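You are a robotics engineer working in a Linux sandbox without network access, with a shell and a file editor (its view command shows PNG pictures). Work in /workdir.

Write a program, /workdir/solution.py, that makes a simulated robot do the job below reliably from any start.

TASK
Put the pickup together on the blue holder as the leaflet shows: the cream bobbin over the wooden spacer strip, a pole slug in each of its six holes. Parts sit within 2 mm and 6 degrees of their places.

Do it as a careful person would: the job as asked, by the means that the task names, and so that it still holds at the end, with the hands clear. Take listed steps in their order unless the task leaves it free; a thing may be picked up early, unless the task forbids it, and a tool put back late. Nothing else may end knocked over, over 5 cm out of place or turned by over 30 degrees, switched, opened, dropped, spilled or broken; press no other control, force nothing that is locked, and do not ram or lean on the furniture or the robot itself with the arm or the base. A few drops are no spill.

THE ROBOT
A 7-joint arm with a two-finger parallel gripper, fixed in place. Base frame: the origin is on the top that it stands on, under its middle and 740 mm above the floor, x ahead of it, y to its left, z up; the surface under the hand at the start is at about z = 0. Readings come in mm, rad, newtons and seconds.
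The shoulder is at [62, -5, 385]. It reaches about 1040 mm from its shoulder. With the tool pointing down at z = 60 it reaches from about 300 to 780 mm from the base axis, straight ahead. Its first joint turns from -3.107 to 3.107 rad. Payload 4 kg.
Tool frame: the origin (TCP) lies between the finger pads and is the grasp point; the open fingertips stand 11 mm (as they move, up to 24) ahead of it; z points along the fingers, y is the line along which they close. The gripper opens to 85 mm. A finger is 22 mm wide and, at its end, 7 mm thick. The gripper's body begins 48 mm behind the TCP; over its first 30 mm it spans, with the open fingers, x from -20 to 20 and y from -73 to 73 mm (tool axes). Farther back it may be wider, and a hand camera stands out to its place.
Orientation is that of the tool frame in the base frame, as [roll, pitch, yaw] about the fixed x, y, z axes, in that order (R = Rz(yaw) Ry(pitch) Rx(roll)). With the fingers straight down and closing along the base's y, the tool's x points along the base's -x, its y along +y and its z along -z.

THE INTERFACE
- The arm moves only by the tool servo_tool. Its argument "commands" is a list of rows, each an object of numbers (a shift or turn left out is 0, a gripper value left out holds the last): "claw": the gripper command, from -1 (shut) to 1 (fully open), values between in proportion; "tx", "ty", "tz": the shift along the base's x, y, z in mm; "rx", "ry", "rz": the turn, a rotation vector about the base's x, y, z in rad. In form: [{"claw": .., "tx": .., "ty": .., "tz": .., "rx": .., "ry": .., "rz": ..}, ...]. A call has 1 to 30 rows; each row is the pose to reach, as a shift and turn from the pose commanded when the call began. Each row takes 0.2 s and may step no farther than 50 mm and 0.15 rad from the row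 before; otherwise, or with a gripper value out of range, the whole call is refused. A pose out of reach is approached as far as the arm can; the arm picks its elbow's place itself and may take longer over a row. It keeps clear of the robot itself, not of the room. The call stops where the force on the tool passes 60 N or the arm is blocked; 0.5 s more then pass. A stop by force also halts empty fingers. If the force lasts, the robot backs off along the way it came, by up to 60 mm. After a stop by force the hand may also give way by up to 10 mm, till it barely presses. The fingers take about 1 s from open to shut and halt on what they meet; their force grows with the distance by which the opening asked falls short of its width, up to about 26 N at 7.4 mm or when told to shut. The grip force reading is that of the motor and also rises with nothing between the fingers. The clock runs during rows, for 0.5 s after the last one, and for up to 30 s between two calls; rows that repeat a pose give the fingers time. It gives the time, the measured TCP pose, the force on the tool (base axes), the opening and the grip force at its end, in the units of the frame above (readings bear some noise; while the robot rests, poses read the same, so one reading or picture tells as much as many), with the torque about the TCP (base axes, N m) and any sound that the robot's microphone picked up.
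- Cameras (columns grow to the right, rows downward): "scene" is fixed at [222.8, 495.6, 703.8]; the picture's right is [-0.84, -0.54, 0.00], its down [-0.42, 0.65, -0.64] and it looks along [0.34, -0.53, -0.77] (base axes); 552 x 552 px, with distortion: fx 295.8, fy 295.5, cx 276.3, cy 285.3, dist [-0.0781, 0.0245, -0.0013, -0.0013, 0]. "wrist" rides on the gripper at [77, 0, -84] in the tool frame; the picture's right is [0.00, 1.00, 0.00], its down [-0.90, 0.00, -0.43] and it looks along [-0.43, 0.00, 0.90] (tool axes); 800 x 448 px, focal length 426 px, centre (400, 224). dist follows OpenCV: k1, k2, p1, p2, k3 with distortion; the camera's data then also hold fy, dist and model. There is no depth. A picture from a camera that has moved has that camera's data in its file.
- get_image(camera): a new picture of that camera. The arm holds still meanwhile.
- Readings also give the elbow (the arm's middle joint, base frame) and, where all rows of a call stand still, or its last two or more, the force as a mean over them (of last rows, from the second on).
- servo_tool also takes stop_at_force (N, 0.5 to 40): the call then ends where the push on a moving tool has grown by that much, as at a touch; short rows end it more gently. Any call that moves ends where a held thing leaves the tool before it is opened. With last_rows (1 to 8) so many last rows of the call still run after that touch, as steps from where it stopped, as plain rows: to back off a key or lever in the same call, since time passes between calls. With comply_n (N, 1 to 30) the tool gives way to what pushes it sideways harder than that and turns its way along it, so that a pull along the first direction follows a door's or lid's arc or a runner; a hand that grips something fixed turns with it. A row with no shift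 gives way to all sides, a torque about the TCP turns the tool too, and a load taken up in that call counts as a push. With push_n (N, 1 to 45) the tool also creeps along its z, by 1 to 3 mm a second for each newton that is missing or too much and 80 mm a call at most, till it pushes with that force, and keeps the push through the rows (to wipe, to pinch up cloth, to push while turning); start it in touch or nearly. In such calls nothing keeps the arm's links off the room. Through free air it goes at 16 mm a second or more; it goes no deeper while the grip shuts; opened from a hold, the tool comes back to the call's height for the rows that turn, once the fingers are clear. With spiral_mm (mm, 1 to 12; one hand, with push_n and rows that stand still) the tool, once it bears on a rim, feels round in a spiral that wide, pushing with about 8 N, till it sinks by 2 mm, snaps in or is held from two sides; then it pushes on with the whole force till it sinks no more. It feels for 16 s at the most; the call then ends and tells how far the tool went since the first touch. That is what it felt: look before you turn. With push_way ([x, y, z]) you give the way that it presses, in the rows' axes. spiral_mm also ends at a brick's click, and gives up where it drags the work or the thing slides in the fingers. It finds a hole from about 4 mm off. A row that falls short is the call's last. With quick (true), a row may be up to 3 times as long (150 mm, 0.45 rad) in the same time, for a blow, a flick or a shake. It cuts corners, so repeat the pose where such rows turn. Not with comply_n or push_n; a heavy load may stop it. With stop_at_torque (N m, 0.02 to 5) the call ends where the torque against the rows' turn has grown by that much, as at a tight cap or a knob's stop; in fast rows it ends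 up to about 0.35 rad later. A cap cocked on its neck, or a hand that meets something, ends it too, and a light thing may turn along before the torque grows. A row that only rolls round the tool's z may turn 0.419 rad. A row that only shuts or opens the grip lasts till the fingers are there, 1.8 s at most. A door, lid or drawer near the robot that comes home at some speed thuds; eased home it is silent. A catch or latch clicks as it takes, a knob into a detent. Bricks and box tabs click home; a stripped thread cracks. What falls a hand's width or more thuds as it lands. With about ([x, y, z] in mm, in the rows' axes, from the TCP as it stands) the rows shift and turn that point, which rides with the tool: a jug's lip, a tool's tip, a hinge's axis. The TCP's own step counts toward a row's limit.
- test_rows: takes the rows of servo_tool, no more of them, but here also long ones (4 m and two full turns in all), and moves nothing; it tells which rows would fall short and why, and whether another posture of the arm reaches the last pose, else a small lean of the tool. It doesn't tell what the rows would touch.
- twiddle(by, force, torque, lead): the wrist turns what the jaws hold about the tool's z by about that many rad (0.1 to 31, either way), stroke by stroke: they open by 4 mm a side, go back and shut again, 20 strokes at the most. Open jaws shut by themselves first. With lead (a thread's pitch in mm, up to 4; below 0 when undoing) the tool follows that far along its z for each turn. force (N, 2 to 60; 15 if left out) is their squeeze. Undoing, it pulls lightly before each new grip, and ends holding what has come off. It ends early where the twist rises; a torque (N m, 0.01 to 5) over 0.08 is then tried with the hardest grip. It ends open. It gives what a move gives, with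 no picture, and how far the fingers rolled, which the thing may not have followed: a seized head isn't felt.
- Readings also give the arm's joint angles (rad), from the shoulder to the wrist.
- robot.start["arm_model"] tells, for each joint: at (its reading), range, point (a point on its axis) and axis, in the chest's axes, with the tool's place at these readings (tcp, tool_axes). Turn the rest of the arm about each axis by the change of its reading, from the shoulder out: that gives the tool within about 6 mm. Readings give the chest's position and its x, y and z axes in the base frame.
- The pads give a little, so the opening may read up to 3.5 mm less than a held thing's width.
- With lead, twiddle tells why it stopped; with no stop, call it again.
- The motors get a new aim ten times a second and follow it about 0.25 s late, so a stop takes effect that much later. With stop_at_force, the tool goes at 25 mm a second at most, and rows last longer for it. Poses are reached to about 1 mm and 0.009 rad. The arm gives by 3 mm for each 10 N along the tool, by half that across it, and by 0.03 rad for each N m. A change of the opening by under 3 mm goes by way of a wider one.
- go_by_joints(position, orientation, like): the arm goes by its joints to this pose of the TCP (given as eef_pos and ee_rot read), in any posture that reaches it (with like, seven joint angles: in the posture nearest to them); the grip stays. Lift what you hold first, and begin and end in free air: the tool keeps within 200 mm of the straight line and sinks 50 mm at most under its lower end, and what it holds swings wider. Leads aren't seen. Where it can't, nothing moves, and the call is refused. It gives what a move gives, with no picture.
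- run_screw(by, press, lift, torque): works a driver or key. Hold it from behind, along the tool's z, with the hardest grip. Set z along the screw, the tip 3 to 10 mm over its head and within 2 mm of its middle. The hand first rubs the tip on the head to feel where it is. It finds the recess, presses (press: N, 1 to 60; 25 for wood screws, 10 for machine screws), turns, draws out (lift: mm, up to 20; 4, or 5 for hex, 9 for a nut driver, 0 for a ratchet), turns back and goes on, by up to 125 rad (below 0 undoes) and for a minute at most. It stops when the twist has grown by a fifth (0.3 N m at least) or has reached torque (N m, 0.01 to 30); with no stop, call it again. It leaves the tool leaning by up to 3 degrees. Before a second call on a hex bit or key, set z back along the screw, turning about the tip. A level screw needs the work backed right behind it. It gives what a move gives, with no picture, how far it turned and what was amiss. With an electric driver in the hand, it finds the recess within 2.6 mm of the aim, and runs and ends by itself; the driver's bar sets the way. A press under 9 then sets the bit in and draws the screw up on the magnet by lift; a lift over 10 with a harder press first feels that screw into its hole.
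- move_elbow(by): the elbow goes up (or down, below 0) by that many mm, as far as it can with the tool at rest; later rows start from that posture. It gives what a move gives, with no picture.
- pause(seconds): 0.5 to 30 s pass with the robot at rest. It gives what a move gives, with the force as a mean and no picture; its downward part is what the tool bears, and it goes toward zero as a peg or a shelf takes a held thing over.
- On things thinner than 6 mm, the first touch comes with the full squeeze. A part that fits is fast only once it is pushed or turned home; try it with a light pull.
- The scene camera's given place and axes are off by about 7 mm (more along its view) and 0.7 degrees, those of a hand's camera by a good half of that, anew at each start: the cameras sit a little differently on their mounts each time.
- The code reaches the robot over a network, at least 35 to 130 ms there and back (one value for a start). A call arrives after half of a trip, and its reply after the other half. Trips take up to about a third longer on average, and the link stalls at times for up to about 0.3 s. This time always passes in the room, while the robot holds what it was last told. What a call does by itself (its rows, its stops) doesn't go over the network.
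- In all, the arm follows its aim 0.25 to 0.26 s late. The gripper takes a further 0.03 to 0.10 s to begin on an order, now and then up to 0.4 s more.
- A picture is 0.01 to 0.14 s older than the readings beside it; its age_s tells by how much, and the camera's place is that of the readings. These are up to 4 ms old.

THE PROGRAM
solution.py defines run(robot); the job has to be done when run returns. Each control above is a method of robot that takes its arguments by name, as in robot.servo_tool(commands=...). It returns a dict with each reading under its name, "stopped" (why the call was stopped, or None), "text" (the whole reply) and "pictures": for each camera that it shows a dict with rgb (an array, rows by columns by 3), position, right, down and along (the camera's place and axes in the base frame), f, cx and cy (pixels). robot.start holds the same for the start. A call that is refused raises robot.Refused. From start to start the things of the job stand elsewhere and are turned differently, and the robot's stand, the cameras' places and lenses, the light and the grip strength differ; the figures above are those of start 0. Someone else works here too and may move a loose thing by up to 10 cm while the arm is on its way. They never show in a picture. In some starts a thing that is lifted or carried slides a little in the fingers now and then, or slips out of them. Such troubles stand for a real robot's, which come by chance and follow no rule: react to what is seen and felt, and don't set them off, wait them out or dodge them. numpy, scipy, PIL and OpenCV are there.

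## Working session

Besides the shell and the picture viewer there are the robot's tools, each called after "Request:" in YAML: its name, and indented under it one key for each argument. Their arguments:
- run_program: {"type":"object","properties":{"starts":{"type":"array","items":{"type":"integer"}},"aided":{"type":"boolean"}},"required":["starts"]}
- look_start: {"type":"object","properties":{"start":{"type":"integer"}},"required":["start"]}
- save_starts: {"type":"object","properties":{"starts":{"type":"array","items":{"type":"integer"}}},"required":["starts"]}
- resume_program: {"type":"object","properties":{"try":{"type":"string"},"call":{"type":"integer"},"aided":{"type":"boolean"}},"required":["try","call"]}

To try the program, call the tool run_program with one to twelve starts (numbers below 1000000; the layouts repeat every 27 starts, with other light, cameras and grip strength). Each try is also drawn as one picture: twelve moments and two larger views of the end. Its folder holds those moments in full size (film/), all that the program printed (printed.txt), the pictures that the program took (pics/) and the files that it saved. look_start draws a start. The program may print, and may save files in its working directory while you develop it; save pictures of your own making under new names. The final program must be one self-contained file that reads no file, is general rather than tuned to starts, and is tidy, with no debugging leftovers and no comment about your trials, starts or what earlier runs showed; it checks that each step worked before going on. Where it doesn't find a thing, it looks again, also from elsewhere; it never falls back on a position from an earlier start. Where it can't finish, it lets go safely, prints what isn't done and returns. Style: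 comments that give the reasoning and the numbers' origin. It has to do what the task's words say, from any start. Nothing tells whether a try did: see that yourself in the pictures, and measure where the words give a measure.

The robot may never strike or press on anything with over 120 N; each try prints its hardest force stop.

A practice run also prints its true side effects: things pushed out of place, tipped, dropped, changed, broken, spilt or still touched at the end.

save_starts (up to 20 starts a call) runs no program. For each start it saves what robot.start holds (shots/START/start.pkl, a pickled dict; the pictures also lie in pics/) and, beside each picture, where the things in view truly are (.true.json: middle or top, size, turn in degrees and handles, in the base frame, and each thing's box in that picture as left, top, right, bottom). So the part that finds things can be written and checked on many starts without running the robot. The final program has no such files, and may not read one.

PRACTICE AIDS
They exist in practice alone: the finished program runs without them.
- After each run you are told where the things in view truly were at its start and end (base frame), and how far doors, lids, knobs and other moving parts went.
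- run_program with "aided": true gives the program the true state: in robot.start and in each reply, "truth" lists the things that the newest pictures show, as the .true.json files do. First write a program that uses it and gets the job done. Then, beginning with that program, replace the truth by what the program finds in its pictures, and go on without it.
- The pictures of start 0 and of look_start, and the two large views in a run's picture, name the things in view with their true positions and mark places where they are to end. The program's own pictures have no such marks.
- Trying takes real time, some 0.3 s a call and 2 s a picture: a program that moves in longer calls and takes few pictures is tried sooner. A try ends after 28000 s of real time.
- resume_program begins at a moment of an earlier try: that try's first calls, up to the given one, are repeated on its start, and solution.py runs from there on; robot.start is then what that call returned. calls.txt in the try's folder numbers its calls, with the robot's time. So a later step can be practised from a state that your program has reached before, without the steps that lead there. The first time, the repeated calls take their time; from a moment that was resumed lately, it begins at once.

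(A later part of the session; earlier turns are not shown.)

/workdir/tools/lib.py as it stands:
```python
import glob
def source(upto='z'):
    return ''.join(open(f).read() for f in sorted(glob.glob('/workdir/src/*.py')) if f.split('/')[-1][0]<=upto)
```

```bash
cd /workdir; cat src/j_search.py src/k_plan.py
```

```text
# ---------------------------------------------------------------------------------------------
# Finding parts: their colour tells where to try, their edges in several pictures decide.
# ---------------------------------------------------------------------------------------------

class Part:
    def __init__(self, kind, T, score):
        self.kind, self.pose, self.score = kind, T, score
        self.seated = False
        self.failed = []   # tool poses from which it couldn't be taken

    @property
    def middle(self):
        return apply(self.pose, self.kind.middle)

    @property
    def solid(self):
        return self.kind.shape, self.pose


def coloured(terrain, kind, view):
    """For each pixel, from 0 to 1, how well its colour suits the kind."""
    tinted = terrain.tinted(view)
    return np.max([np.prod([within(tinted[..., k], *ranges[k], soft)
                            for k, soft in enumerate((0.03, 0.04, 0.15))], 0)
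                   for ranges in kind.tints], 0) * terrain.over_bench(view)


def best_views(views, kind, T, count):
    """The views that show a part at T whole and near, from as many sides as may be."""
    middle, points, chosen = apply(T, kind.middle), apply(T, kind.shape.skin[::9]), []
    merits = {view: view.shows(points)[1].mean() ** 2 / np.linalg.norm(view.eye - middle)
              for view in views}
    while len(chosen) < count and max(merits.values(), default=0) > 0:
        chosen.append(max(merits, key=merits.get))
        del merits[chosen[-1]]
        for view in merits:
            apart = np.linalg.norm(unit(view.eye - middle) - unit(chosen[-1].eye - middle))
            merits[view] *= min(1, 0.5 + apart)
    return chosen


def peaks(score, count, apart, least):
    """Row and column of the highest peaks that are so many cells apart."""
    score = score.copy()
    for _ in range(count):
        row, column = np.unravel_index(score.argmax(), score.shape)
        if score[row, column] < least:
            return
        yield row, column
        cv2.circle(score, (int(column), int(row)), apart, -1, -1)


def open_cells(terrain, parts, grow):
    """The cells of the bench that no known part covers."""
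    free = terrain.on_bench.copy()
    for part in parts:
        free &= ~terrain.outline(apply(part.pose, part.kind.shape.skin), grow)[::2, ::2]
    return free


def likely_poses(terrain, kind, views, parts):
    """Level poses in which a patch of the kind's colour has the kind's size, the best first."""
    length, width, height = kind.size
    # A long part rests on the highest ground under it.
    points = terrain.grid.copy()
    points[..., 2] = ndimage.maximum_filter(points[..., 2], 12) + height
    votes, seen = gather(views, lambda view: coloured(terrain, kind, view), points)
    votes = votes / np.maximum(seen, 1.5) * open_cells(terrain, parts, 1)
    y, x = np.mgrid[-50:51:2, -50:51:2]
    yaws, scores = np.arange(36) * np.pi / 36, []
    for yaw in yaws:
        beyond = np.maximum(np.abs(x * np.cos(yaw) + y * np.sin(yaw)) - length / 2,
                            np.abs(y * np.cos(yaw) - x * np.sin(yaw)) - width / 2)
        inside, around = np.clip(0.5 - beyond / 2, 0, 1), (beyond > 2) & (beyond < 7)
        scores.append(cv2.filter2D(votes, -1, inside / inside.sum() - around / around.sum()))
    for row, column in peaks(np.max(scores, 0), 6, 12, 0.1):
        yaw = yaws[np.argmax([score[row, column] for score in scores])]
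        yield pose(points[row, column] - height * UP, rot_z(heading(terrain.holder) + yaw))


def attitudes(terrain, kind, T):
    """Poses about a level one: as it is, then leaning on something, on its side or upside down."""
    middle = apply(T, kind.middle)
    for roll, pitch in ((0, 0), (0, 0.15), (0, -0.15), (0.45, 0), (-0.45, 0), (0.9, 0), (-0.9, 0),
                        (1.57, 0), (-1.57, 0), (3.14, 0)):
        for yaw in (0, np.pi) if len(kind.turns) == 1 else (0,):
            R = T[:3, :3] @ rot_z(yaw) @ rot_y(pitch) @ rot_x(roll)
            start = pose(middle - R @ kind.middle, R)
            # By an edge, it isn't known yet whether the part lies on the upper or lower level.
            points = apply(start, kind.shape.skin)
            ground = terrain.read(terrain.ground, points)
            low, high = ground.min() - points[:, 2].min(), (ground - points[:, 2]).max()
            for rise in (low, high) if high - low > 3 else (high,):
                yield shifted(start, rise * UP)


def likeness(terrain, kind, T, views, others):
    """From 0 to 1, how well edges and colours bear out that a part of the kind is at T."""
    inner = apply(T, kind.middle + kind.size * np.array(
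        [(x, y, z) for x in np.linspace(-0.4, 0.4, 11) for y in (-0.3, 0.3) for z in (0, 0.4)]))
    votes, seen = gather(views, lambda view: coloured(terrain, kind, view), inner)
    return match(kind.shape, T, views, others) * min(1, 0.2 + votes.sum() / max(seen.sum(), 1))


def best_fit(shape, starts, views, reaches, others, spread=None):
    """Fits from each start; gives (match, pose) of each, the best first."""
    poses = [fit(shape, start, views, reaches, others, spread=spread) for start in starts]
    return sorted(((match(shape, T, views, others), T) for T in poses), key=lambda f: -f[0])


def polish(shape, T, views, others):
    """A fit can catch on a neighbouring edge; starts a little aside get it out of that."""
    steps = np.diag([3, 2.5, 2.5, 0.2, 0.06, 0.06])
    score, T = best_fit(shape, [T], views, (4, 3, 2, 2, 1.5, 1.5), others)[0]
    for _ in range(3):
        starts = [nudge(T, sign * step) for step in steps for sign in (1, -1)]
        better, found = best_fit(shape, starts, views, (4, 3, 2, 1.5), others)[0]
        if better < score + 0.02:
            break
        score, T = best_fit(shape, [found], views, (1.5, 1.5), others)[0]
    return T


def fit_any_way(terrain, kind, T, views, others):
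    """The best pose near T, however the part may lie."""
    shape, tries = kind.shape, []
    for start in attitudes(terrain, kind, T):
        start = fit(shape, start, views[:3], (9, 7, 5), others,
                    spread=[10, 10, 2, 0.005, 0.005, 0.5])
        tries += best_fit(shape, [start], views[:3], (5, 3, 2), others)
        if len(tries) >= 4 and max(score for score, _ in tries) > 0.62:
            break
    starts = [found for _, found in sorted(tries, key=lambda t: -t[0])[:3]]
    score, T = best_fit(shape, starts, views, (4, 3, 2, 1.5), others)[0]
    return polish(shape, T, views[:4], others) if score > 0.25 else T


def find_part(terrain, kind, views, parts):
    """The best of the places where a long part may be, or None."""
    best = None
    for T in likely_poses(terrain, kind, views, parts):
        near = best_views(views, kind, T, 5)
        others = terrain.around(T, parts)
        T = fit_any_way(terrain, kind, T, near, others)
        part = Part(kind, T, likeness(terrain, kind, T, near, others))
        if part.score > (best.score if best else 0.3):
            best = part
        if part.score > 0.55:
            break
    return best


def slug_poses(foot):
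    """A slug over a point of the ground: standing, and lying in any of eight directions."""
    lying = [rot_z(k * np.pi / 8) @ rot_y(np.pi / 2) for k in range(8)]
    return [pose(foot)], [pose(foot + SLUG_RADIUS * UP - R @ SLUG.middle, R) for R in lying]


def fit_slug(terrain, starts, views, others):
    """A slug either stands or lies on something level; only the mailer's 2 mm aren't known."""
    standing = abs(starts[0][2, 2]) > 0.7
    spread = [5, 5, 1, 0.002, 0.002, 0.002] if standing else [1, 5, 5, 0.5, 0.002, 0.002]
    _, T = best_fit(SLUG.shape, starts, views, (5, 4, 3, 2), others, spread)[0]
    score, T = best_fit(SLUG.shape, [T], views, (2, 1.5, 1.5), others, spread)[0]
    # The screws and holes of other things look much alike, but have no bare ground round them.
    ring = apply(T, SLUG.middle) + [rot_z(angle) @ [10, 0, 0] for angle in np.arange(12) * 0.52]
    ring[:, 2] = terrain.read(terrain.ground, ring)
    bare, seen = gather(views, terrain.bare, ring)
    bare = np.where(ring[:, 2] > terrain.holder[2, 3] + 1, 1, bare / np.maximum(seen, 2))
    return Part(SLUG, T, score * min(1, 0.3 + 1.5 * bare.mean()))


def find_slugs(terrain, views, parts):
    """All that look like slugs, the likeliest first. Their sides mirror what is about, but the
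    top of a standing one is grey, and so is a streak along the back of a lying one."""
    grey = {view: coloured(terrain, SLUG, view) for view in views}
    odd = {view: np.maximum(grey[view], 0.6 - terrain.bare(view)) * terrain.over_bench(view)
           for view in views}
    # The print on the boxes has grey spots too.
    free = open_cells(terrain, parts, 2) & ~ndimage.binary_erosion(
        terrain.clutter[::2, ::2] > terrain.grid[..., 2] + 8, np.ones((5, 5)), border_value=1)
    found = []
    for lying, (images, height) in enumerate(((grey, SLUG_LENGTH), (odd, 1.6 * SLUG_RADIUS))):
        votes, seen = gather(views, images.get, terrain.grid + height * UP)
        votes = votes / np.maximum(seen, 2)
        spot = cv2.GaussianBlur(votes, (0, 0), 0.8) - cv2.blur(votes, (9, 9))
        for row, column in peaks(spot * free, 30, 3, 0.08):
            starts = slug_poses(terrain.grid[row, column])[lying]
            near = best_views(views, SLUG, starts[0], 5)
            found.append(fit_slug(terrain, starts, near, terrain.around(starts[0], parts)))
            found[-1].score *= min(1, 0.5 + 1.5 * spot[row, column])
    slugs = []
    for part in sorted(found, key=lambda part: -part.score):
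        if part.score > 0.25 and all(np.linalg.norm(part.middle - s.middle) > 6 for s in slugs):
            slugs.append(part)
    return slugs


def refit_part(terrain, part, views, others):
    """A long part as close pictures show it near where it was thought to be."""
    kind, shape = part.kind, part.kind.shape
    score, T = best_fit(shape, [part.pose], views, (6, 4, 3, 2, 1.5, 1.5), others)[0]
    if score < 0.62:
        T = polish(shape, T, views, others)
    if match(shape, T, views, others) < 0.45:
        R = rot_z(heading(part.pose))
        any_way = fit_any_way(terrain, kind, pose(part.middle - kind.middle, R), views, others)
        T = max(T, any_way, key=lambda found: match(shape, found, views, others))
    # Shadows make a thin part seem to lean a little. Lying level is the likelier, if it fits.
    face = np.abs(T[2, :3]).argmax()
    R = swing(T[:3, face] * np.sign(T[2, face]), UP) @ T[:3, :3]
    spread = np.r_[5, 5, 5, np.where(np.arange(3) == face, 0.5, 1e-4)]
    score, level = best_fit(shape, [pose(apply(T, kind.middle) - R @ kind.middle, R)], views,
                            (3, 2, 1.5, 1.5), others, spread)[0]
    if score > match(shape, T, views, others) - 0.05:
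        T = level
    return Part(kind, T, likeness(terrain, kind, T, views, others))


def refit_slug(terrain, part, views, others):
    """A slug as close pictures show it near where it was thought to be; it may have fallen over."""
    T = part.pose @ SLUG.turns[int(part.pose[2, 2] < -0.7)]
    if T[2, 2] > 0.7:
        starts = [pose(T[:3, 3] + rise * UP) for rise in (0, 2, 4, 6)]
    else:
        starts = [pose(part.middle - R @ SLUG.middle, R) for R in
                  [rot_z(np.arctan2(T[1, 2], T[0, 2]) + turn) @ rot_y(np.pi / 2)
                   for turn in (0, 0.3, -0.3)]]
    return fit_slug(terrain, starts, views, others)


# ---------------------------------------------------------------------------------------------
# Choosing a grasp that works both where a part lies and where it is to go.
# ---------------------------------------------------------------------------------------------

PAD = 11.0      # half a finger's width
RELEASE = 4.0   # by how much the fingers open to let go
LEANS = np.radians([0, 8, -8, 16, -16, 25, -25, 35, -35, 45, -45, 52, -52, 58, -58])
# One finger's underside, as (x, out from the pad's face, back from the tip), and its weight as a
# share of a full hit. It is 7 mm thick at the end, 14 mm at 18 mm back and 20 mm at 36 mm back.
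FINGER = np.array([(x, out, 0, 1 / 14) for x in np.linspace(-PAD, PAD, 7) for out in (0, 3.5, 7)]
                  + [(x, out, back, 1 / 14) for x in (-PAD, PAD) for out in (0, 7)
                     for back in (4, 9, 15, 24)]
                  + [(x, out, back, 1 / 20) for x in np.linspace(-PAD, PAD, 5)
                     for out, back in ((10, 9), (14, 18), (20, 36), (35, 48))])


class Goal:
    """A pose to put a part in, from at most so high (mm), and what it costs to choose it."""

    def __init__(self, T, drop, cost=0.0, seat=False):
        self.pose, self.drop, self.cost, self.seat = T, drop, cost, seat


class Plan:
    """tool: where to grasp; held: the part in the tool's frame; lift: over the goal, to let go."""

    def __init__(self, tool, held, width, opening, goal, lift, cost):
        self.tool, self.held, self.width, self.opening = tool, held, width, opening
        self.goal, self.lift, self.cost = goal, lift, cost


def closings(part):
    """Lines to close the fingers along: (the part's pose, the line, its angle to the faces)."""
    T = part.pose
    if part.kind is not SLUG:
        stances = [(T, axis) for axis in range(3)]
    elif abs(T[2, 2]) > 0.7:
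        stances = [(T @ pose(turn=rot_z(k * np.pi / 12)), 1) for k in range(12)]
    else:
        across = unit(np.cross(UP, T[:3, 2]))
        T = pose(T[:3, 3], np.c_[np.cross(across, T[:3, 2]), across, T[:3, 2]])
        stances = [(T, 1), (T, 2)]
    for stance, axis in stances:
        line = stance[:3, axis]
        slope = np.arcsin(min(abs(line[2]), 1))
        if 0.035 < slope < 0.8:
            yield stance, line, 0.0
        if slope < 0.9:
            yield stance, unit(line * [1, 1, 0]), slope


def bites(points, shifts):
    """Ways to set the pads on a part's points, which are given in the tool's axes.

    Rows of: the TCP's place, the width, and a cost. The hold is the better the more points
    touch well inside both pads, and the farther the part could slide before it drops.
    """
    rows = []
    for shift in shifts:
        x, y, z = points[np.abs(points[:, 0] - shift) < PAD + 1].T
        if len(x) < 4 or np.ptp(y) > OPEN - 7:
            continue
        sides = (y > y.max() - 0.3, y < y.min() + 0.3)
        depths = np.r_[1.5:7:0.5, 7:12]
        tips = max(z[side].min() for side in sides) + depths
        inside = np.minimum(tips[:, None] - z, PAD - np.abs(x - shift)).clip(0, 4)
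        firms = np.min([inside[:, side].sum(1) for side in sides], 0).clip(0, 80)
        width, middle = np.ptp(y), (y.max() + y.min()) / 2
        rows += [(shift, middle, tip - tip_ahead(width), width,
                  2 / np.sqrt(firm) + 4 / (depth + 2) + 0.3 * (width > 45) + (shift / 25) ** 2)
                 for tip, depth, firm in zip(tips, depths, firms) if firm > 2]
    return rows


def grasps(part):
    """Arrays over all grasps: tool poses, the part's poses, widths, skews and basic costs."""
    shifts, slants, standing = np.arange(-24, 25, 4), LEANS, False
    if part.kind is SLUG:
        standing = abs(part.pose[2, 2]) > 0.7
        shifts, slants = (np.arange(-6, 7, 6), LEANS[:7]) if standing else (np.arange(-14, 15), LEANS)
    found = []
    for stance, line, skew in closings(part):
        points = apply(stance, part.kind.shape.skin) - part.middle
        down = unit(line[2] * line - UP)
        for slant in slants:
            ahead = rot(line * slant) @ down
            R = np.c_[np.cross(line, ahead), line, ahead]
            for *place, width, cost in bites(points @ R, shifts):
                cost += 1.2 * np.arccos(min(-ahead[2], 1)) + 2 * skew
                for turn in (1, -1):
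                    # A slug is best seen, and its hole too, on the camera's side of the pads.
                    hidden = 0.04 * abs(turn * place[0] + 6) * standing
                    found.append((pose(part.middle + R @ place, R * [turn, turn, 1]), stance,
                                  width, skew, cost + hidden))
    return [np.array(column) for column in zip(*found)]


def hand_points(tools, widths, openings):
    """For each tool pose, the points of the fingers and the lowest ones of the hand's body."""
    tips = np.array([max(tip_ahead(w), tip_ahead(o)) for w, o in zip(widths, openings)])
    x, out, back = FINGER[:, :3].T
    # The pads' faces sweep in to the part.
    half = np.where(out > 0, openings[:, None], widths[:, None] + 1) / 2
    x, y, z = np.broadcast_arrays(x, half + out, tips[:, None] - back)
    local = np.hstack([np.dstack([x, y, z]), np.dstack([x, -y, z]),
                       np.tile(BODY[:, :3], (len(tools), 1, 1))])
    points = local @ tools[:, :3, :3].transpose(0, 2, 1) + tools[:, None, :3, 3]
    points[:, -len(BODY):, 2] -= BODY[:, 3] + 5
    return points


class Planner:
    """Weighs grasps of one part against the bench as it is now."""

    WEIGHTS = np.r_[FINGER[:, 3], FINGER[:, 3], np.ones(len(BODY))]

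    def __init__(self, bench, terrain, part, parts):
        self.bench, self.terrain, self.part = bench, terrain, part
        fixed, loose = terrain.ground.copy(), terrain.clutter.copy()
        for known in parts:
            loose[terrain.outline(apply(known.pose, known.kind.shape.skin), 2.5)] = 0
        for other in parts:
            if other is not part:
                terrain.stamp(fixed if other.seated else loose, *other.solid)
        self.fixed, self.loose = (cv2.dilate(h, np.ones((3, 3))) for h in (fixed, loose))
        self.near = cv2.dilate(np.maximum(fixed, loose), np.ones((9, 9)))

    def depth(self, heights, points):
        return self.terrain.read(heights, points) - points[..., 2]

    def crowding(self, points):
        """The cost of setting the fingers on loose things, or within 4 mm of anything."""
        hit = (self.depth(self.loose, points) + 0.3).clip(0, 5) @ self.WEIGHTS
        return 1.5 * hit + 0.25 * self.depth(self.near, points).clip(0, 4) @ self.WEIGHTS

    def picks(self):
        """The grasps that get down to the part, the best first."""
        tools, stances, widths, skews, costs = grasps(self.part)
        for failed in self.part.failed:
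            apart = np.linalg.norm(tools[:, :3, 3] - failed[:3, 3], axis=1)
            across = np.linalg.norm(np.cross(tools[:, :3, 1], failed[:3, 1]), axis=1)
            costs = costs + 1.5 * np.exp(-(apart / 8) ** 2 - (across / 0.3) ** 2)
        openings = np.minimum(widths[:, None] + [9, 6, 3.5], OPEN)
        totals = []
        for opening, tight in zip(openings.T, (0, 0.15, 0.6)):
            points = hand_points(tools, widths, opening)
            gap = -self.depth(self.fixed, points).max(1)
            totals.append(costs + tight + self.crowding(points) + 0.5 * (1.4 - gap).clip(0)
                          + 99 * (gap < 0.4))
        costs, openings = np.min(totals, 0), np.choose(np.argmin(totals, 0), openings.T)
        order = np.argsort(costs)[:(costs < 25).sum()]
        return [column[order] for column in (tools, stances, widths, openings, skews, costs)]

    def workable(self, T, width):
        above = shifted(T, 45 * UP)
        return (abs(spin_of(T)) < 2.8 and reachable(T, 6) and reachable(above, 3)
                and min(self.bench.room(P, width) for P in (T, above)) > 4)

    def plan(self, goals):
        """The cheapest way to get the part to one of the goals, or None."""
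        picks, best = self.picks(), None
        for first in range(0, len(picks[0]), 300):
            tools, stances, widths, openings, skews, costs = (c[first:first + 300] for c in picks)
            able = np.array([self.workable(T, width) for T, width in zip(tools, openings)])
            helds = np.linalg.inv(tools) @ stances
            for goal in goals:
                bound = best.cost if best else np.inf
                ends = goal.pose @ np.linalg.inv(helds)
                # A part held by its corners would turn in the fingers when it meets its seat.
                live = np.flatnonzero(able & (costs + goal.cost < bound) & (ends[:, 2, 2] < -0.5)
                                      & (skews < (0.14 if goal.seat else 1)))
                if not len(live):
                    continue
                points = hand_points(ends[live], widths[live], widths[live] + RELEASE)
                lifts = (self.depth(self.fixed, points).max(1) + 0.6).clip(0)
                points[..., 2] += lifts[:, None]
                totals = (costs[live] + goal.cost + 0.06 * lifts + 99 * (lifts > goal.drop)
                          + (2.5 if goal.seat else 1) * np.arccos(-ends[live, 2, 2].clip(-1, 1))
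                          + 1.5 * (self.depth(self.loose, points).clip(0, 5) @ self.WEIGHTS))
                for k in np.argsort(totals)[:40]:
                    n = live[k]
                    total = totals[k] + sum(0.03 * spin_of(T) ** 2 for T in (tools[n], ends[n]))
                    if total < min(bound, 40) and self.workable(ends[n], widths[n]):
                        best = Plan(tools[n], helds[n], widths[n], openings[n], goal, lifts[k], total)
                        bound = total
            if best and best.cost < costs[-1]:
                break
        return best

    def clear_spots(self, length, count):
        """Poses on the board round which so long a part and the fingers have room."""
        holder, spots = self.terrain.holder, []
        x, y = np.mgrid[-length / 2 - 12:length / 2 + 13:2, -34:35:2]
        patch = np.c_[x.ravel(), y.ravel(), 0 * x.ravel()]
        heights = np.maximum(self.fixed, self.loose)
        for x in range(-170, 171, 15):
            for y in range(-55, 66, 15):
                for yaw in np.arange(4) * np.pi / 4:
                    T = holder @ pose([x, y, 0], rot_z(yaw))
                    over = self.depth(heights, apply(T, patch))
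                    # The part itself must lie on the board; the fingers may be beyond its edge.
                    if np.abs(over[(np.abs(patch[:, :2]) < [length / 2 + 8, 22]).all(1)]).max() < 2:
                        spots.append((100 * np.mean(over > 2) + np.hypot(x, y - 20) / 100, T))
        chosen = []
        for _, T in sorted(spots, key=lambda spot: spot[0]):
            if len(chosen) < count and all(np.linalg.norm(offset(T, other) / [60, 60, 1, 1, 1, 0.7])
                                           > 1 for other in chosen):
                chosen.append(T)
        return chosen

    def stopovers(self):
        """Where to put the part down to take it anew, if it can't go straight to its seat."""
        kind, holder = self.part.kind, self.terrain.holder
        tilt = min(lean(self.part.pose @ turn) for turn in kind.turns)
        spots = self.clear_spots(kind.size.max(), 6)
        if kind is SLUG and tilt > 0.7:
            # A lying slug is taken at a pad's corner and turned upright. The pad's other corner
            # then hangs lower than its foot, so that it is stood at the holder's rim.
            rim = [holder @ pose([sx * x, sy * y, HOLDER_TOP], rot_z(yaw))
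                   for x, y, yaw in ((47, 24, np.pi / 2), (50, 21, 0))
                   for sx in (1, -1) for sy in (1, -1)]
            rim = [T for T in rim if self.depth(self.loose, apply(T, SLUG.shape.skin)).max() < 0]
            laid = pose(SLUG_RADIUS * UP, rot_y(np.pi / 2)) @ pose(-SLUG.middle)
            return ([Goal(T @ pose(turn=rot_z(half)) @ turn, 0.3, 3) for T in rim
                     for half in (0, np.pi) for turn in kind.turns]
                    + [Goal(T @ laid @ pose(turn=rot_z(half)) @ turn, 0.8, 8) for T in spots
                       for half in (0, np.pi) for turn in kind.turns])
        # A part that can't be righted at once falls flat when it is let go aslant, or comes to
        # lie on its side if it was upside down.
        goals = []
        for roll, pitch, cost in ((0, 0, 3), (0.35, 0, 4.5), (0.75, 0, 6.5), (1.57, 0, 8),
                                  (0, 1.0, 9)):
            if roll + pitch > max(tilt - 0.4, 0):
                continue
            for sign in (1, -1) if roll + pitch else (1,):
                R = rot_x(sign * roll) @ rot_y(sign * pitch)
                rest = pose(-(kind.shape.skin @ R[2]).min() * UP, R)
                goals += [Goal(T @ pose(turn=rot_z(half)) @ rest @ turn,
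                               0.3 if kind is SLUG else 6, cost)
                          for T in spots for half in (0, np.pi) for turn in kind.turns[::2]]
        return goals
```

```bash
cd /workdir; cat src/l_job.py; cat tools/spy.py tools/dev_run.py tools/ds.py
```

```text
# ---------------------------------------------------------------------------------------------
# The job.
# ---------------------------------------------------------------------------------------------

class Job:
    def __init__(self, robot):
        self.scene = robot.start["pictures"]["scene"]
        self.bench = Bench(robot)
        self.hand = self.bench.hand
        self.terrain = None
        self.parts = []
        self.carried = None   # (part, its pose in the tool's frame)

    # ----- looking -----

    def explore(self):
        bench = self.bench
        bench.holder = find_holder(bench, self.scene)
        bench.tall.append((ANY_EASEL, bench.holder))
        views = measure_holder(bench) + survey(bench)
        calibrate_on_holder(bench, views, (3, 2, 1.5, 1.5))
        self.terrain = Terrain(bench.holder, views)
        bench.tall[-1] = self.terrain.easel() or bench.tall[-1]
        self.take_stock(views)

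    def take_stock(self, views, kinds=(BASEPLATE, BLACK, WHITE, SPACER, MAGNET, SLUG)):
        """Adds the parts that are missing from the list, as far as the views show them."""
        for kind in kinds:
            missing = (6 if kind is SLUG else 1) - len(self.all_of(kind))
            if missing > 0 and kind is SLUG:
                self.parts += find_slugs(self.terrain, views, self.parts)[:missing]
            elif missing > 0:
                self.parts += filter(None, [find_part(self.terrain, kind, views, self.parts)])

    def all_of(self, kind):
        return [part for part in self.parts if part.kind is kind]

    def around(self, part):
        return self.terrain.around(part.pose, [p for p in self.parts if p is not part])

    def open_hand(self, width=OPEN):
        """Sets the empty fingers to a width, high enough for their tips to touch nothing."""
        hand = self.hand
        if abs(hand.width - width) > 1.5:
            tips = self.bench.fingertips(hand.pose, width)[:, 2].min()
            rise = CRUISE - min(tips, self.bench.lowest(hand.pose))
            if rise > 3:
                self.bench.travel(shifted(hand.pose, rise * UP), 0)
            hand.grip(width)

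    def close_views(self, part, directions, far=175):
        """Pictures of a part, slanted toward directions that count from its long way."""
        self.open_hand()
        along = heading(part.pose)
        if part.kind is SLUG:
            along = yaw_and_tilt(self.hand.pose)[0]
        elif np.cos(along - yaw_and_tilt(self.hand.pose)[0]) < 0:
            along += np.pi
        views = [self.bench.look_at(part.middle, far, slanted(along + direction, slant))
                 for direction, slant in directions]
        return [view for view in views if view]

    def refit(self, part, views):
        """Measures a part anew in close pictures; tells whether they show it."""
        kind, others = part.kind, self.around(part)
        if kind is SLUG:
            found = refit_slug(self.terrain, part, views, others)
        else:
            found = refit_part(self.terrain, part, views, others)
        print(f"  refit {kind.name} {part.score:.2f}>{found.score:.2f} moved",  # DEV
              offset(part.pose, found.pose)[:3].round(1), f"lean {np.degrees(lean(found.pose)):.1f}")  # DEV
        part.pose, part.score = found.pose, found.score
        return part.score > 0.35

    def locate(self, part):
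        """Looks at a part from close by. If it isn't there, it is struck off the list."""
        views = self.close_views(part, ((1.1, 0.5), (0, 0.1), (-1.1, 0.5)))
        if len(views) >= 2 and self.refit(part, views):
            self.terrain.carve(views, part.middle, 75)
            return True
        self.parts.remove(part)
        return False

    def search(self, kind, place):
        """Looks for missing parts of a kind round a place, and then all over the bench."""
        bench, known = self.bench, len(self.parts)
        self.open_hand()
        for sweep in (lambda: look_round(bench, place, 70), lambda: survey(bench),
                      lambda: survey(bench, wide=True)):
            views = sweep()
            self.terrain.carve(views, place, 700)
            self.take_stock(views, [kind])
            if len(self.parts) > known:
                return

    # ----- handling -----

    def steer(self, T, height, near=0.2):
        """Brings the tool to a height over T, checking its place with the camera's data.

        The arm ignores very short moves, so that each correction goes with a step down.
        """
        hand = self.hand
        for steps_left in (3, 2, 1, 0):
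            miss = T[:3, 3] - hand.pose[:3, 3]
            if np.linalg.norm(miss[:2]) < near:
                break
            hand.feel([*miss[:2], min(-0.7, (miss[2] + height) / (steps_left + 1))], 2)
            hand.look()

    def pick(self, part, plan):
        hand, kind = self.hand, part.kind
        self.open_hand(plan.opening)
        # The way down lies between the pads, and starts with the tips over the part.
        line = plan.tool[:3, 1]
        out = unit(UP - line[2] * line)
        top = apply(part.pose, kind.shape.skin)[:, 2].max()
        clear = (top + 7 - self.bench.fingertips(plan.tool, plan.opening)[:, 2].min()) / out[2]
        self.bench.travel(shifted(plan.tool, clear * out))
        view = hand.look()
        score = match(kind.shape, fit(kind.shape, part.pose, [view], (2, 1.5), self.around(part),
                                      spread=[0.3, 0.3, 0.1, 0.003, 0.003, 0.01]),
                      [view], self.around(part))
        print(f"  hover {score:.2f}")  # DEV
        if score < 0.2:
            part.failed.append(plan.tool)
            raise Setback(f"the {kind.name} isn't under the fingers")
        self.steer(shifted(plan.tool, clear * out), -4, 0.5)
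        hand.feel(plan.tool[:3, 3] - hand.pose[:3, 3], 2)
        hand.look()
        short = (hand.pose[:3, 3] - plan.tool[:3, 3]) @ out
        print("  down", hand.stopped is not None, offset(plan.tool, hand.pose)[:3].round(2))  # DEV
        if short > 1.5:
            part.failed.append(plan.tool)
            hand.go(shifted(hand.pose, clear * out), 15)
            raise Setback(f"the fingers met something beside the {kind.name}")
        hand.grip(0)
        hand.look()
        # The fingers bring the part to their middle.
        held = inv(hand.pose) @ plan.tool @ plan.held
        held[1, 3] = plan.held[1, 3]
        self.carried = part, held
        self.terrain.clear(part)
        hand.go(shifted(hand.pose, (clear + 5) * out), 10)
        print(f"  grip {hand.width:.1f} for {plan.width:.1f}")  # DEV
        if not self.holding(plan):
            part.failed.append(plan.tool)
            raise Setback(f"the fingers didn't get the {kind.name}")

    def holding(self, plan):
        """The pads give, so that the opening may read up to 3.5 mm less than the part's width."""
        return max(plan.width - 4.5, 0.6) < self.hand.width < plan.width + 3

    def in_hand(self, view):
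        """Measures where the part is between the fingers. It may have slid down in them."""
        part, held = self.carried
        shape, T = part.kind.shape, view.tool @ held
        spread = ([0.7, 0.2, 0.2, 0.005, 0.02, 0.002] if part.kind is SLUG
                  else [0.7, 0.7, 0.2, 0.005, 0.005, 0.03])
        score, found = best_fit(shape, [T], [view], (4, 3, 2, 1.5, 1.5), (), spread)[0]
        spread[2:5] = 0.7, 0.03, 0.03
        better, slid = best_fit(shape, [shifted(T, -down * UP) for down in (0, 1.5, 3, 4.5, 6, 8)],
                                [view], (4, 3, 2, 1.5, 1.5), (), spread)[0]
        print(f"  in hand {score:.2f}", f6(offset(T, found)), f"| {better:.2f}", f6(offset(T, slid)))  # DEV
        if better > score + 0.1:
            found = slid
        self.carried = part, inv(view.tool) @ found
        return self.carried[1]

    def aim(self, goal, base):
        """The tool's pose for a goal, from one picture that shows the part and what it goes on."""
        view = self.hand.look()
        held = self.in_hand(view)
        if base is None:
            return goal.pose @ inv(held)
        others = [(self.carried[0].kind.shape, view.tool @ held),
                  *[part.solid for part in self.parts if part.seated and part is not base]]
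        score, now = best_fit(base.kind.shape, [base.pose], [view], (3, 2, 1.5, 1.5), others,
                              [0.5, 0.5, 0.02, 2e-4, 2e-4, 0.005])[0]
        print(f"  base {score:.2f}", f6(offset(base.pose, now)))  # DEV
        if score < 0.2:
            raise Setback(f"the {base.kind.name} isn't seen where it was")
        return now @ inv(base.pose) @ goal.pose @ inv(held)

    def put(self, part, plan, base):
        """Carries the part to the plan's goal and lets go of it there."""
        hand, goal = self.hand, plan.goal
        entry = part.kind.entry if goal.seat else 0
        held = self.carried[1]
        hanging = self.bench.lowest(hand.pose) - apply(hand.pose @ held, part.kind.shape.skin)[:, 2].min()
        self.bench.travel(shifted(goal.pose @ inv(held), (max(entry, plan.lift) + 12) * UP),
                          CRUISE + max(hanging, 0))
        for attempt in range(4):
            if not self.holding(plan):
                raise Setback(f"the {part.kind.name} slipped out of the fingers")
            T = self.aim(goal, base if goal.seat else None)
            if attempt == 0:
                hand.go(shifted(T, (max(entry, plan.lift) + 5) * UP), 10)
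                T = self.aim(goal, base if goal.seat else None)
            self.steer(T, entry + 1)
            before = hand.pose[:3, 3] - T[:3, 3]  # DEV
            # Down till the part meets its seat, or the fingers its neighbours.
            hand.feel((T[2, 3] + plan.lift - 1.8 - hand.pose[2, 3]) * UP)
            hand.look()
            high = hand.pose[2, 3] - T[2, 3]
            print("  put", before.round(2), ">", (hand.pose[:3, 3] - T[:3, 3]).round(2), hand.stopped is not None, f"lift {plan.lift:.1f}")  # DEV
            if high < plan.lift + 1.2 or not goal.seat:
                break
            if attempt >= 1 and hand.feel_round(2.5):
                hand.look()
                high = hand.pose[2, 3] - T[2, 3]
                print("  spiral", (hand.pose[:3, 3] - T[:3, 3]).round(2), hand.reply["text"][:300])  # DEV
                if high < plan.lift + 1.2:
                    break
            if attempt < 3:
                hand.go(shifted(hand.pose, (entry + 4.5 - high) * UP), 5)
        part.pose = shifted(hand.pose @ self.carried[1], -high * UP)
        self.let_go()

    def let_go(self):
        hand, line = self.hand, self.hand.pose[:3, 1]
        hand.grip(hand.width + RELEASE)
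        self.carried = None
        hand.go(shifted(hand.pose, 25 * unit(UP - line[2] * line)), 8)

    # ----- the steps -----

    def fit_in(self, kind, base, seat):
        """Gets a part of a kind into a seat, which is given in the frame of the part under it."""
        part = None
        for attempt in range(12):
            goal = base.pose @ seat
            try:
                loose = [p for p in self.all_of(kind) if not p.seated]
                if not loose:
                    self.search(kind, self.hand.pose[:3, 3] * [1, 1, 0])
                    continue
                if part not in loose:
                    part = max(loose, key=lambda p: p.score + 0.3 * (abs(p.pose[2, 2]) > 0.7))
                print(f"== {kind.name} call {self.hand.robot.calls} t {self.hand.reply['clock']:.0f}")  # DEV
                if not self.locate(part):
                    self.search(kind, part.middle * [1, 1, 0])
                    continue
                if self.sits(part, goal):
                    part.seated = True
                    return part
                planner = Planner(self.bench, self.terrain, part, self.parts)
                spins = np.arange(4) * np.pi / 2 if kind is SLUG else [0]
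                plan = planner.plan([Goal(goal @ pose(turn=rot_z(spin)) @ turn, kind.drop, seat=True)
                                     for turn in kind.turns for spin in spins] + planner.stopovers())
                if plan is None:
                    raise Setback(f"no way was found to take the {kind.name}")
                print(f"  plan cost {plan.cost:.2f} goal {plan.goal.cost} w {plan.width:.1f} open {plan.opening:.1f} tip", apply(inv(plan.held), [0, 0, tip_ahead(plan.width)]).round(1), f"lift {plan.lift:.1f} lean {np.degrees(np.arccos(min(1, -plan.tool[2, 2]))):.0f}")  # DEV
                self.pick(part, plan)
                self.put(part, plan, base)
            except Setback as setback:
                print(f"{kind.name}: {setback}")
                self.recover()
        raise Setback(f"the {kind.name} couldn't be put in")

    def sits(self, part, goal):
        """Whether a part is in its seat, well within the task's 2 mm and 6 degrees."""
        for turn in part.kind.turns:
            miss = offset(goal, part.pose @ turn)
            angle = lean(inv(goal) @ part.pose @ turn) if part.kind is SLUG else np.linalg.norm(miss[3:])
            if angle < 0.3: print("  sits?", f6(miss))  # DEV
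            if np.linalg.norm(miss[:3]) < 1.3 and angle < 0.06:
                # It rests on level faces, which tells its height better than the pictures do.
                part.pose = goal @ pose([*miss[:2], 0], rot_z(0 if part.kind is SLUG else miss[5]))
                return True
        return False

    def recover(self):
        """After a setback: sets down what is still in the fingers, and gets them clear."""
        hand = self.hand
        if self.carried:
            part, held = self.carried
            if hand.width > 0.6:
                hand.feel(-hand.pose[2, 3] * UP, 4)
            part.pose = hand.pose @ held
            if hand.width <= 0.6:
                self.parts.remove(part)
            self.let_go()
        self.bench.travel(shifted(hand.pose, max(0, CRUISE - self.bench.lowest(hand.pose)) * UP), 0)

    def build(self):
        self.explore()
        print([(p.kind.name, round(p.score, 2)) for p in self.parts])  # DEV
        holder = Part(HOLDER_KIND, self.bench.holder, 1)
        plate = self.fit_in(BASEPLATE, holder, pose([0, 0, HOLDER_TOP]))
        spacer = self.fit_in(SPACER, plate, pose([0, PIN_Y, PLATE_TOP]))
        slot = (offset(plate.pose, spacer.pose)[1] - PIN_Y - 0.1) / 2
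        self.fit_in(MAGNET, plate, pose([0, slot, PLATE_TOP]))
        self.fit_in(BLACK, plate, pose([0, -PIN_Y, PLATE_TOP + 4]))
        cream = self.fit_in(WHITE, plate, pose([0, PIN_Y, PLATE_TOP + 4]))
        for x in HOLE_XS:
            self.fit_in(SLUG, cream, pose([x, 0, 0]))

import pickle, time, traceback
np.set_printoptions(precision=2,suppress=True,linewidth=200)
class Spy:
    def __init__(s,robot): s.r=robot; s.truth={}; s.last={}; s.start=robot.start; s.Refused=robot.Refused; s.note(robot.start); s.calls=0
    def note(s,g):
        for t in g.get('truth',[]) or []:
            s.truth[(t['name'],tuple(t['centre']))]=t; s.last[t['name']]=t
        if 'truth' in g: s.now=g['truth']
        return g
    def __getattr__(s,k):
        f=getattr(s.r,k)
        def call(**a):
            s.calls+=1
            return s.note(f(**a))
        return call
ALL=[]
_look=Hand.look
def _logged(self):
    v=_look(self); ALL.append(dict(jpg=cv2.imencode(".jpg",v.rgb,[cv2.IMWRITE_JPEG_QUALITY,98,cv2.IMWRITE_JPEG_SAMPLING_FACTOR,cv2.IMWRITE_JPEG_SAMPLING_FACTOR_444])[1],given=v.given,f=v.f,centre=v.centre,width=v.width,tag=self.robot.calls,truth=[t for t in getattr(self.robot,'now',[]) if any(k in t['name'] for k in ('slug','bobbin','magnet','spacer','baseplate'))])); return v
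Hand.look=_logged
def dump(bench,spy,name='log.pkl',**more):
    pickle.dump(dict(log=ALL,truth=list(spy.truth.values()),holder=bench.holder,mount=bench.hand.mount_error,**more),open(name,'wb'))

def f6(o): return f'{o[:3].round(2)} {np.degrees(o[3:]).round(1)}'
def run(robot):
    robot=Spy(robot); job=Job(robot); t=time.time()
    out=open('out.txt','w')
    import builtins
    def pr(*a,**k):
        builtins.print(*a,file=out,flush=True)
        if a and not str(a[0]).startswith((' ','=','[')): builtins.print(*a)
    globals()['print']=pr
    try:
        job.build(); print('DONE')
    except Exception: print(traceback.format_exc()[-900:])
    finally: dump(job.bench,robot)
import sys,pickle,time,glob,os
sys.path.insert(0,'/workdir/tools')
from lib import source
exec(source())
np.set_printoptions(precision=2,suppress=True,linewidth=200)
class FakeHand:
    def __init__(s): s.mount_error=np.eye(4); s.width=85; s.spin=0; s.pose=pose([450,200,200],POINT_DOWN)
def load(path,name='log.pkl'):
    d=pickle.load(open(path+'/'+name,'rb')); h=FakeHand(); V=[]; h.mount_error=d['mount']
    for l in d['log']:
        h.width=l['width']; G=l['given']
        pic=dict(rgb=cv2.imdecode(l['jpg'],1),right=G[:3,0],down=G[:3,1],along=G[:3,2],position=G[:3,3],f=l['f'],cx=l['centre'][0]+.5,cy=l['centre'][1]+.5)
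        v=View(pic,h); v.tag=l.get('tag'); v.truth=l.get('truth'); V.append(v)
    h.width=85
    return d,h,V
def draw(view,things,box=None,scale=3,others=()):
    im=cv2.resize(view.rgb[...,::-1],None,fx=scale,fy=scale,interpolation=cv2.INTER_CUBIC)
    for k,(shape,T) in enumerate(things):
        _,_,px,_,_=edges_in_view(view,shape,T,others)
        for p in px: cv2.circle(im,tuple(np.round(((p+.5)*scale-.5)*16).astype(int).tolist()),16,[(0,0,255),(0,255,0),(255,0,255),(255,255,0)][k%4],-1,cv2.LINE_AA,4)
    if box is not None:
        c,(w,h)=box; x,y=int((c[0]-w/2)*scale),int((c[1]-h/2)*scale); im=cv2.copyMakeBorder(im,900*scale,900*scale,900*scale,900*scale,cv2.BORDER_CONSTANT)
        x=int(np.clip(x,-900*scale,1200*scale)); y=int(np.clip(y,-900*scale,900*scale))
        im=im[y+900*scale:y+900*scale+h*scale,x+900*scale:x+900*scale+w*scale].copy()
    return im
def tile(ims,cols,out='pics/m.png'):
    h=max(i.shape[0] for i in ims); w=max(i.shape[1] for i in ims); rows=-(-len(ims)//cols)
    M=np.zeros((rows*h,cols*w,3),np.uint8)
    for k,i in enumerate(ims):
        r,c=divmod(k,cols); M[r*h:r*h+i.shape[0],c*w:c*w+i.shape[1]]=i
    cv2.imwrite(out,M)
def label(im,t):
    cv2.putText(im,str(t),(3,14),0,.5,(0,0,0),3); cv2.putText(im,str(t),(3,14),0,.5,(0,255,255),1); return im
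SH={'pickup baseplate':(baseplate_shape(),22),'spacer strip':(spacer_shape(),4),'bar magnet':(magnet_shape(),4),'black bobbin':(bobbin_shape(True),12),'cream bobbin':(bobbin_shape(False),12),'pole slug':(slug_shape(),14)}
def first_truth(d):
    out=[]
    for t in d['truth']:
        if t['name'] in SH and not any(o['name']==t['name'] and (t['name']!='pole slug' or np.linalg.norm(np.subtract(o['centre'],t['centre']))<4 or sum(q['name']=='pole slug' for q in out)>=6) for o in out): out.append(t)
    return out
```

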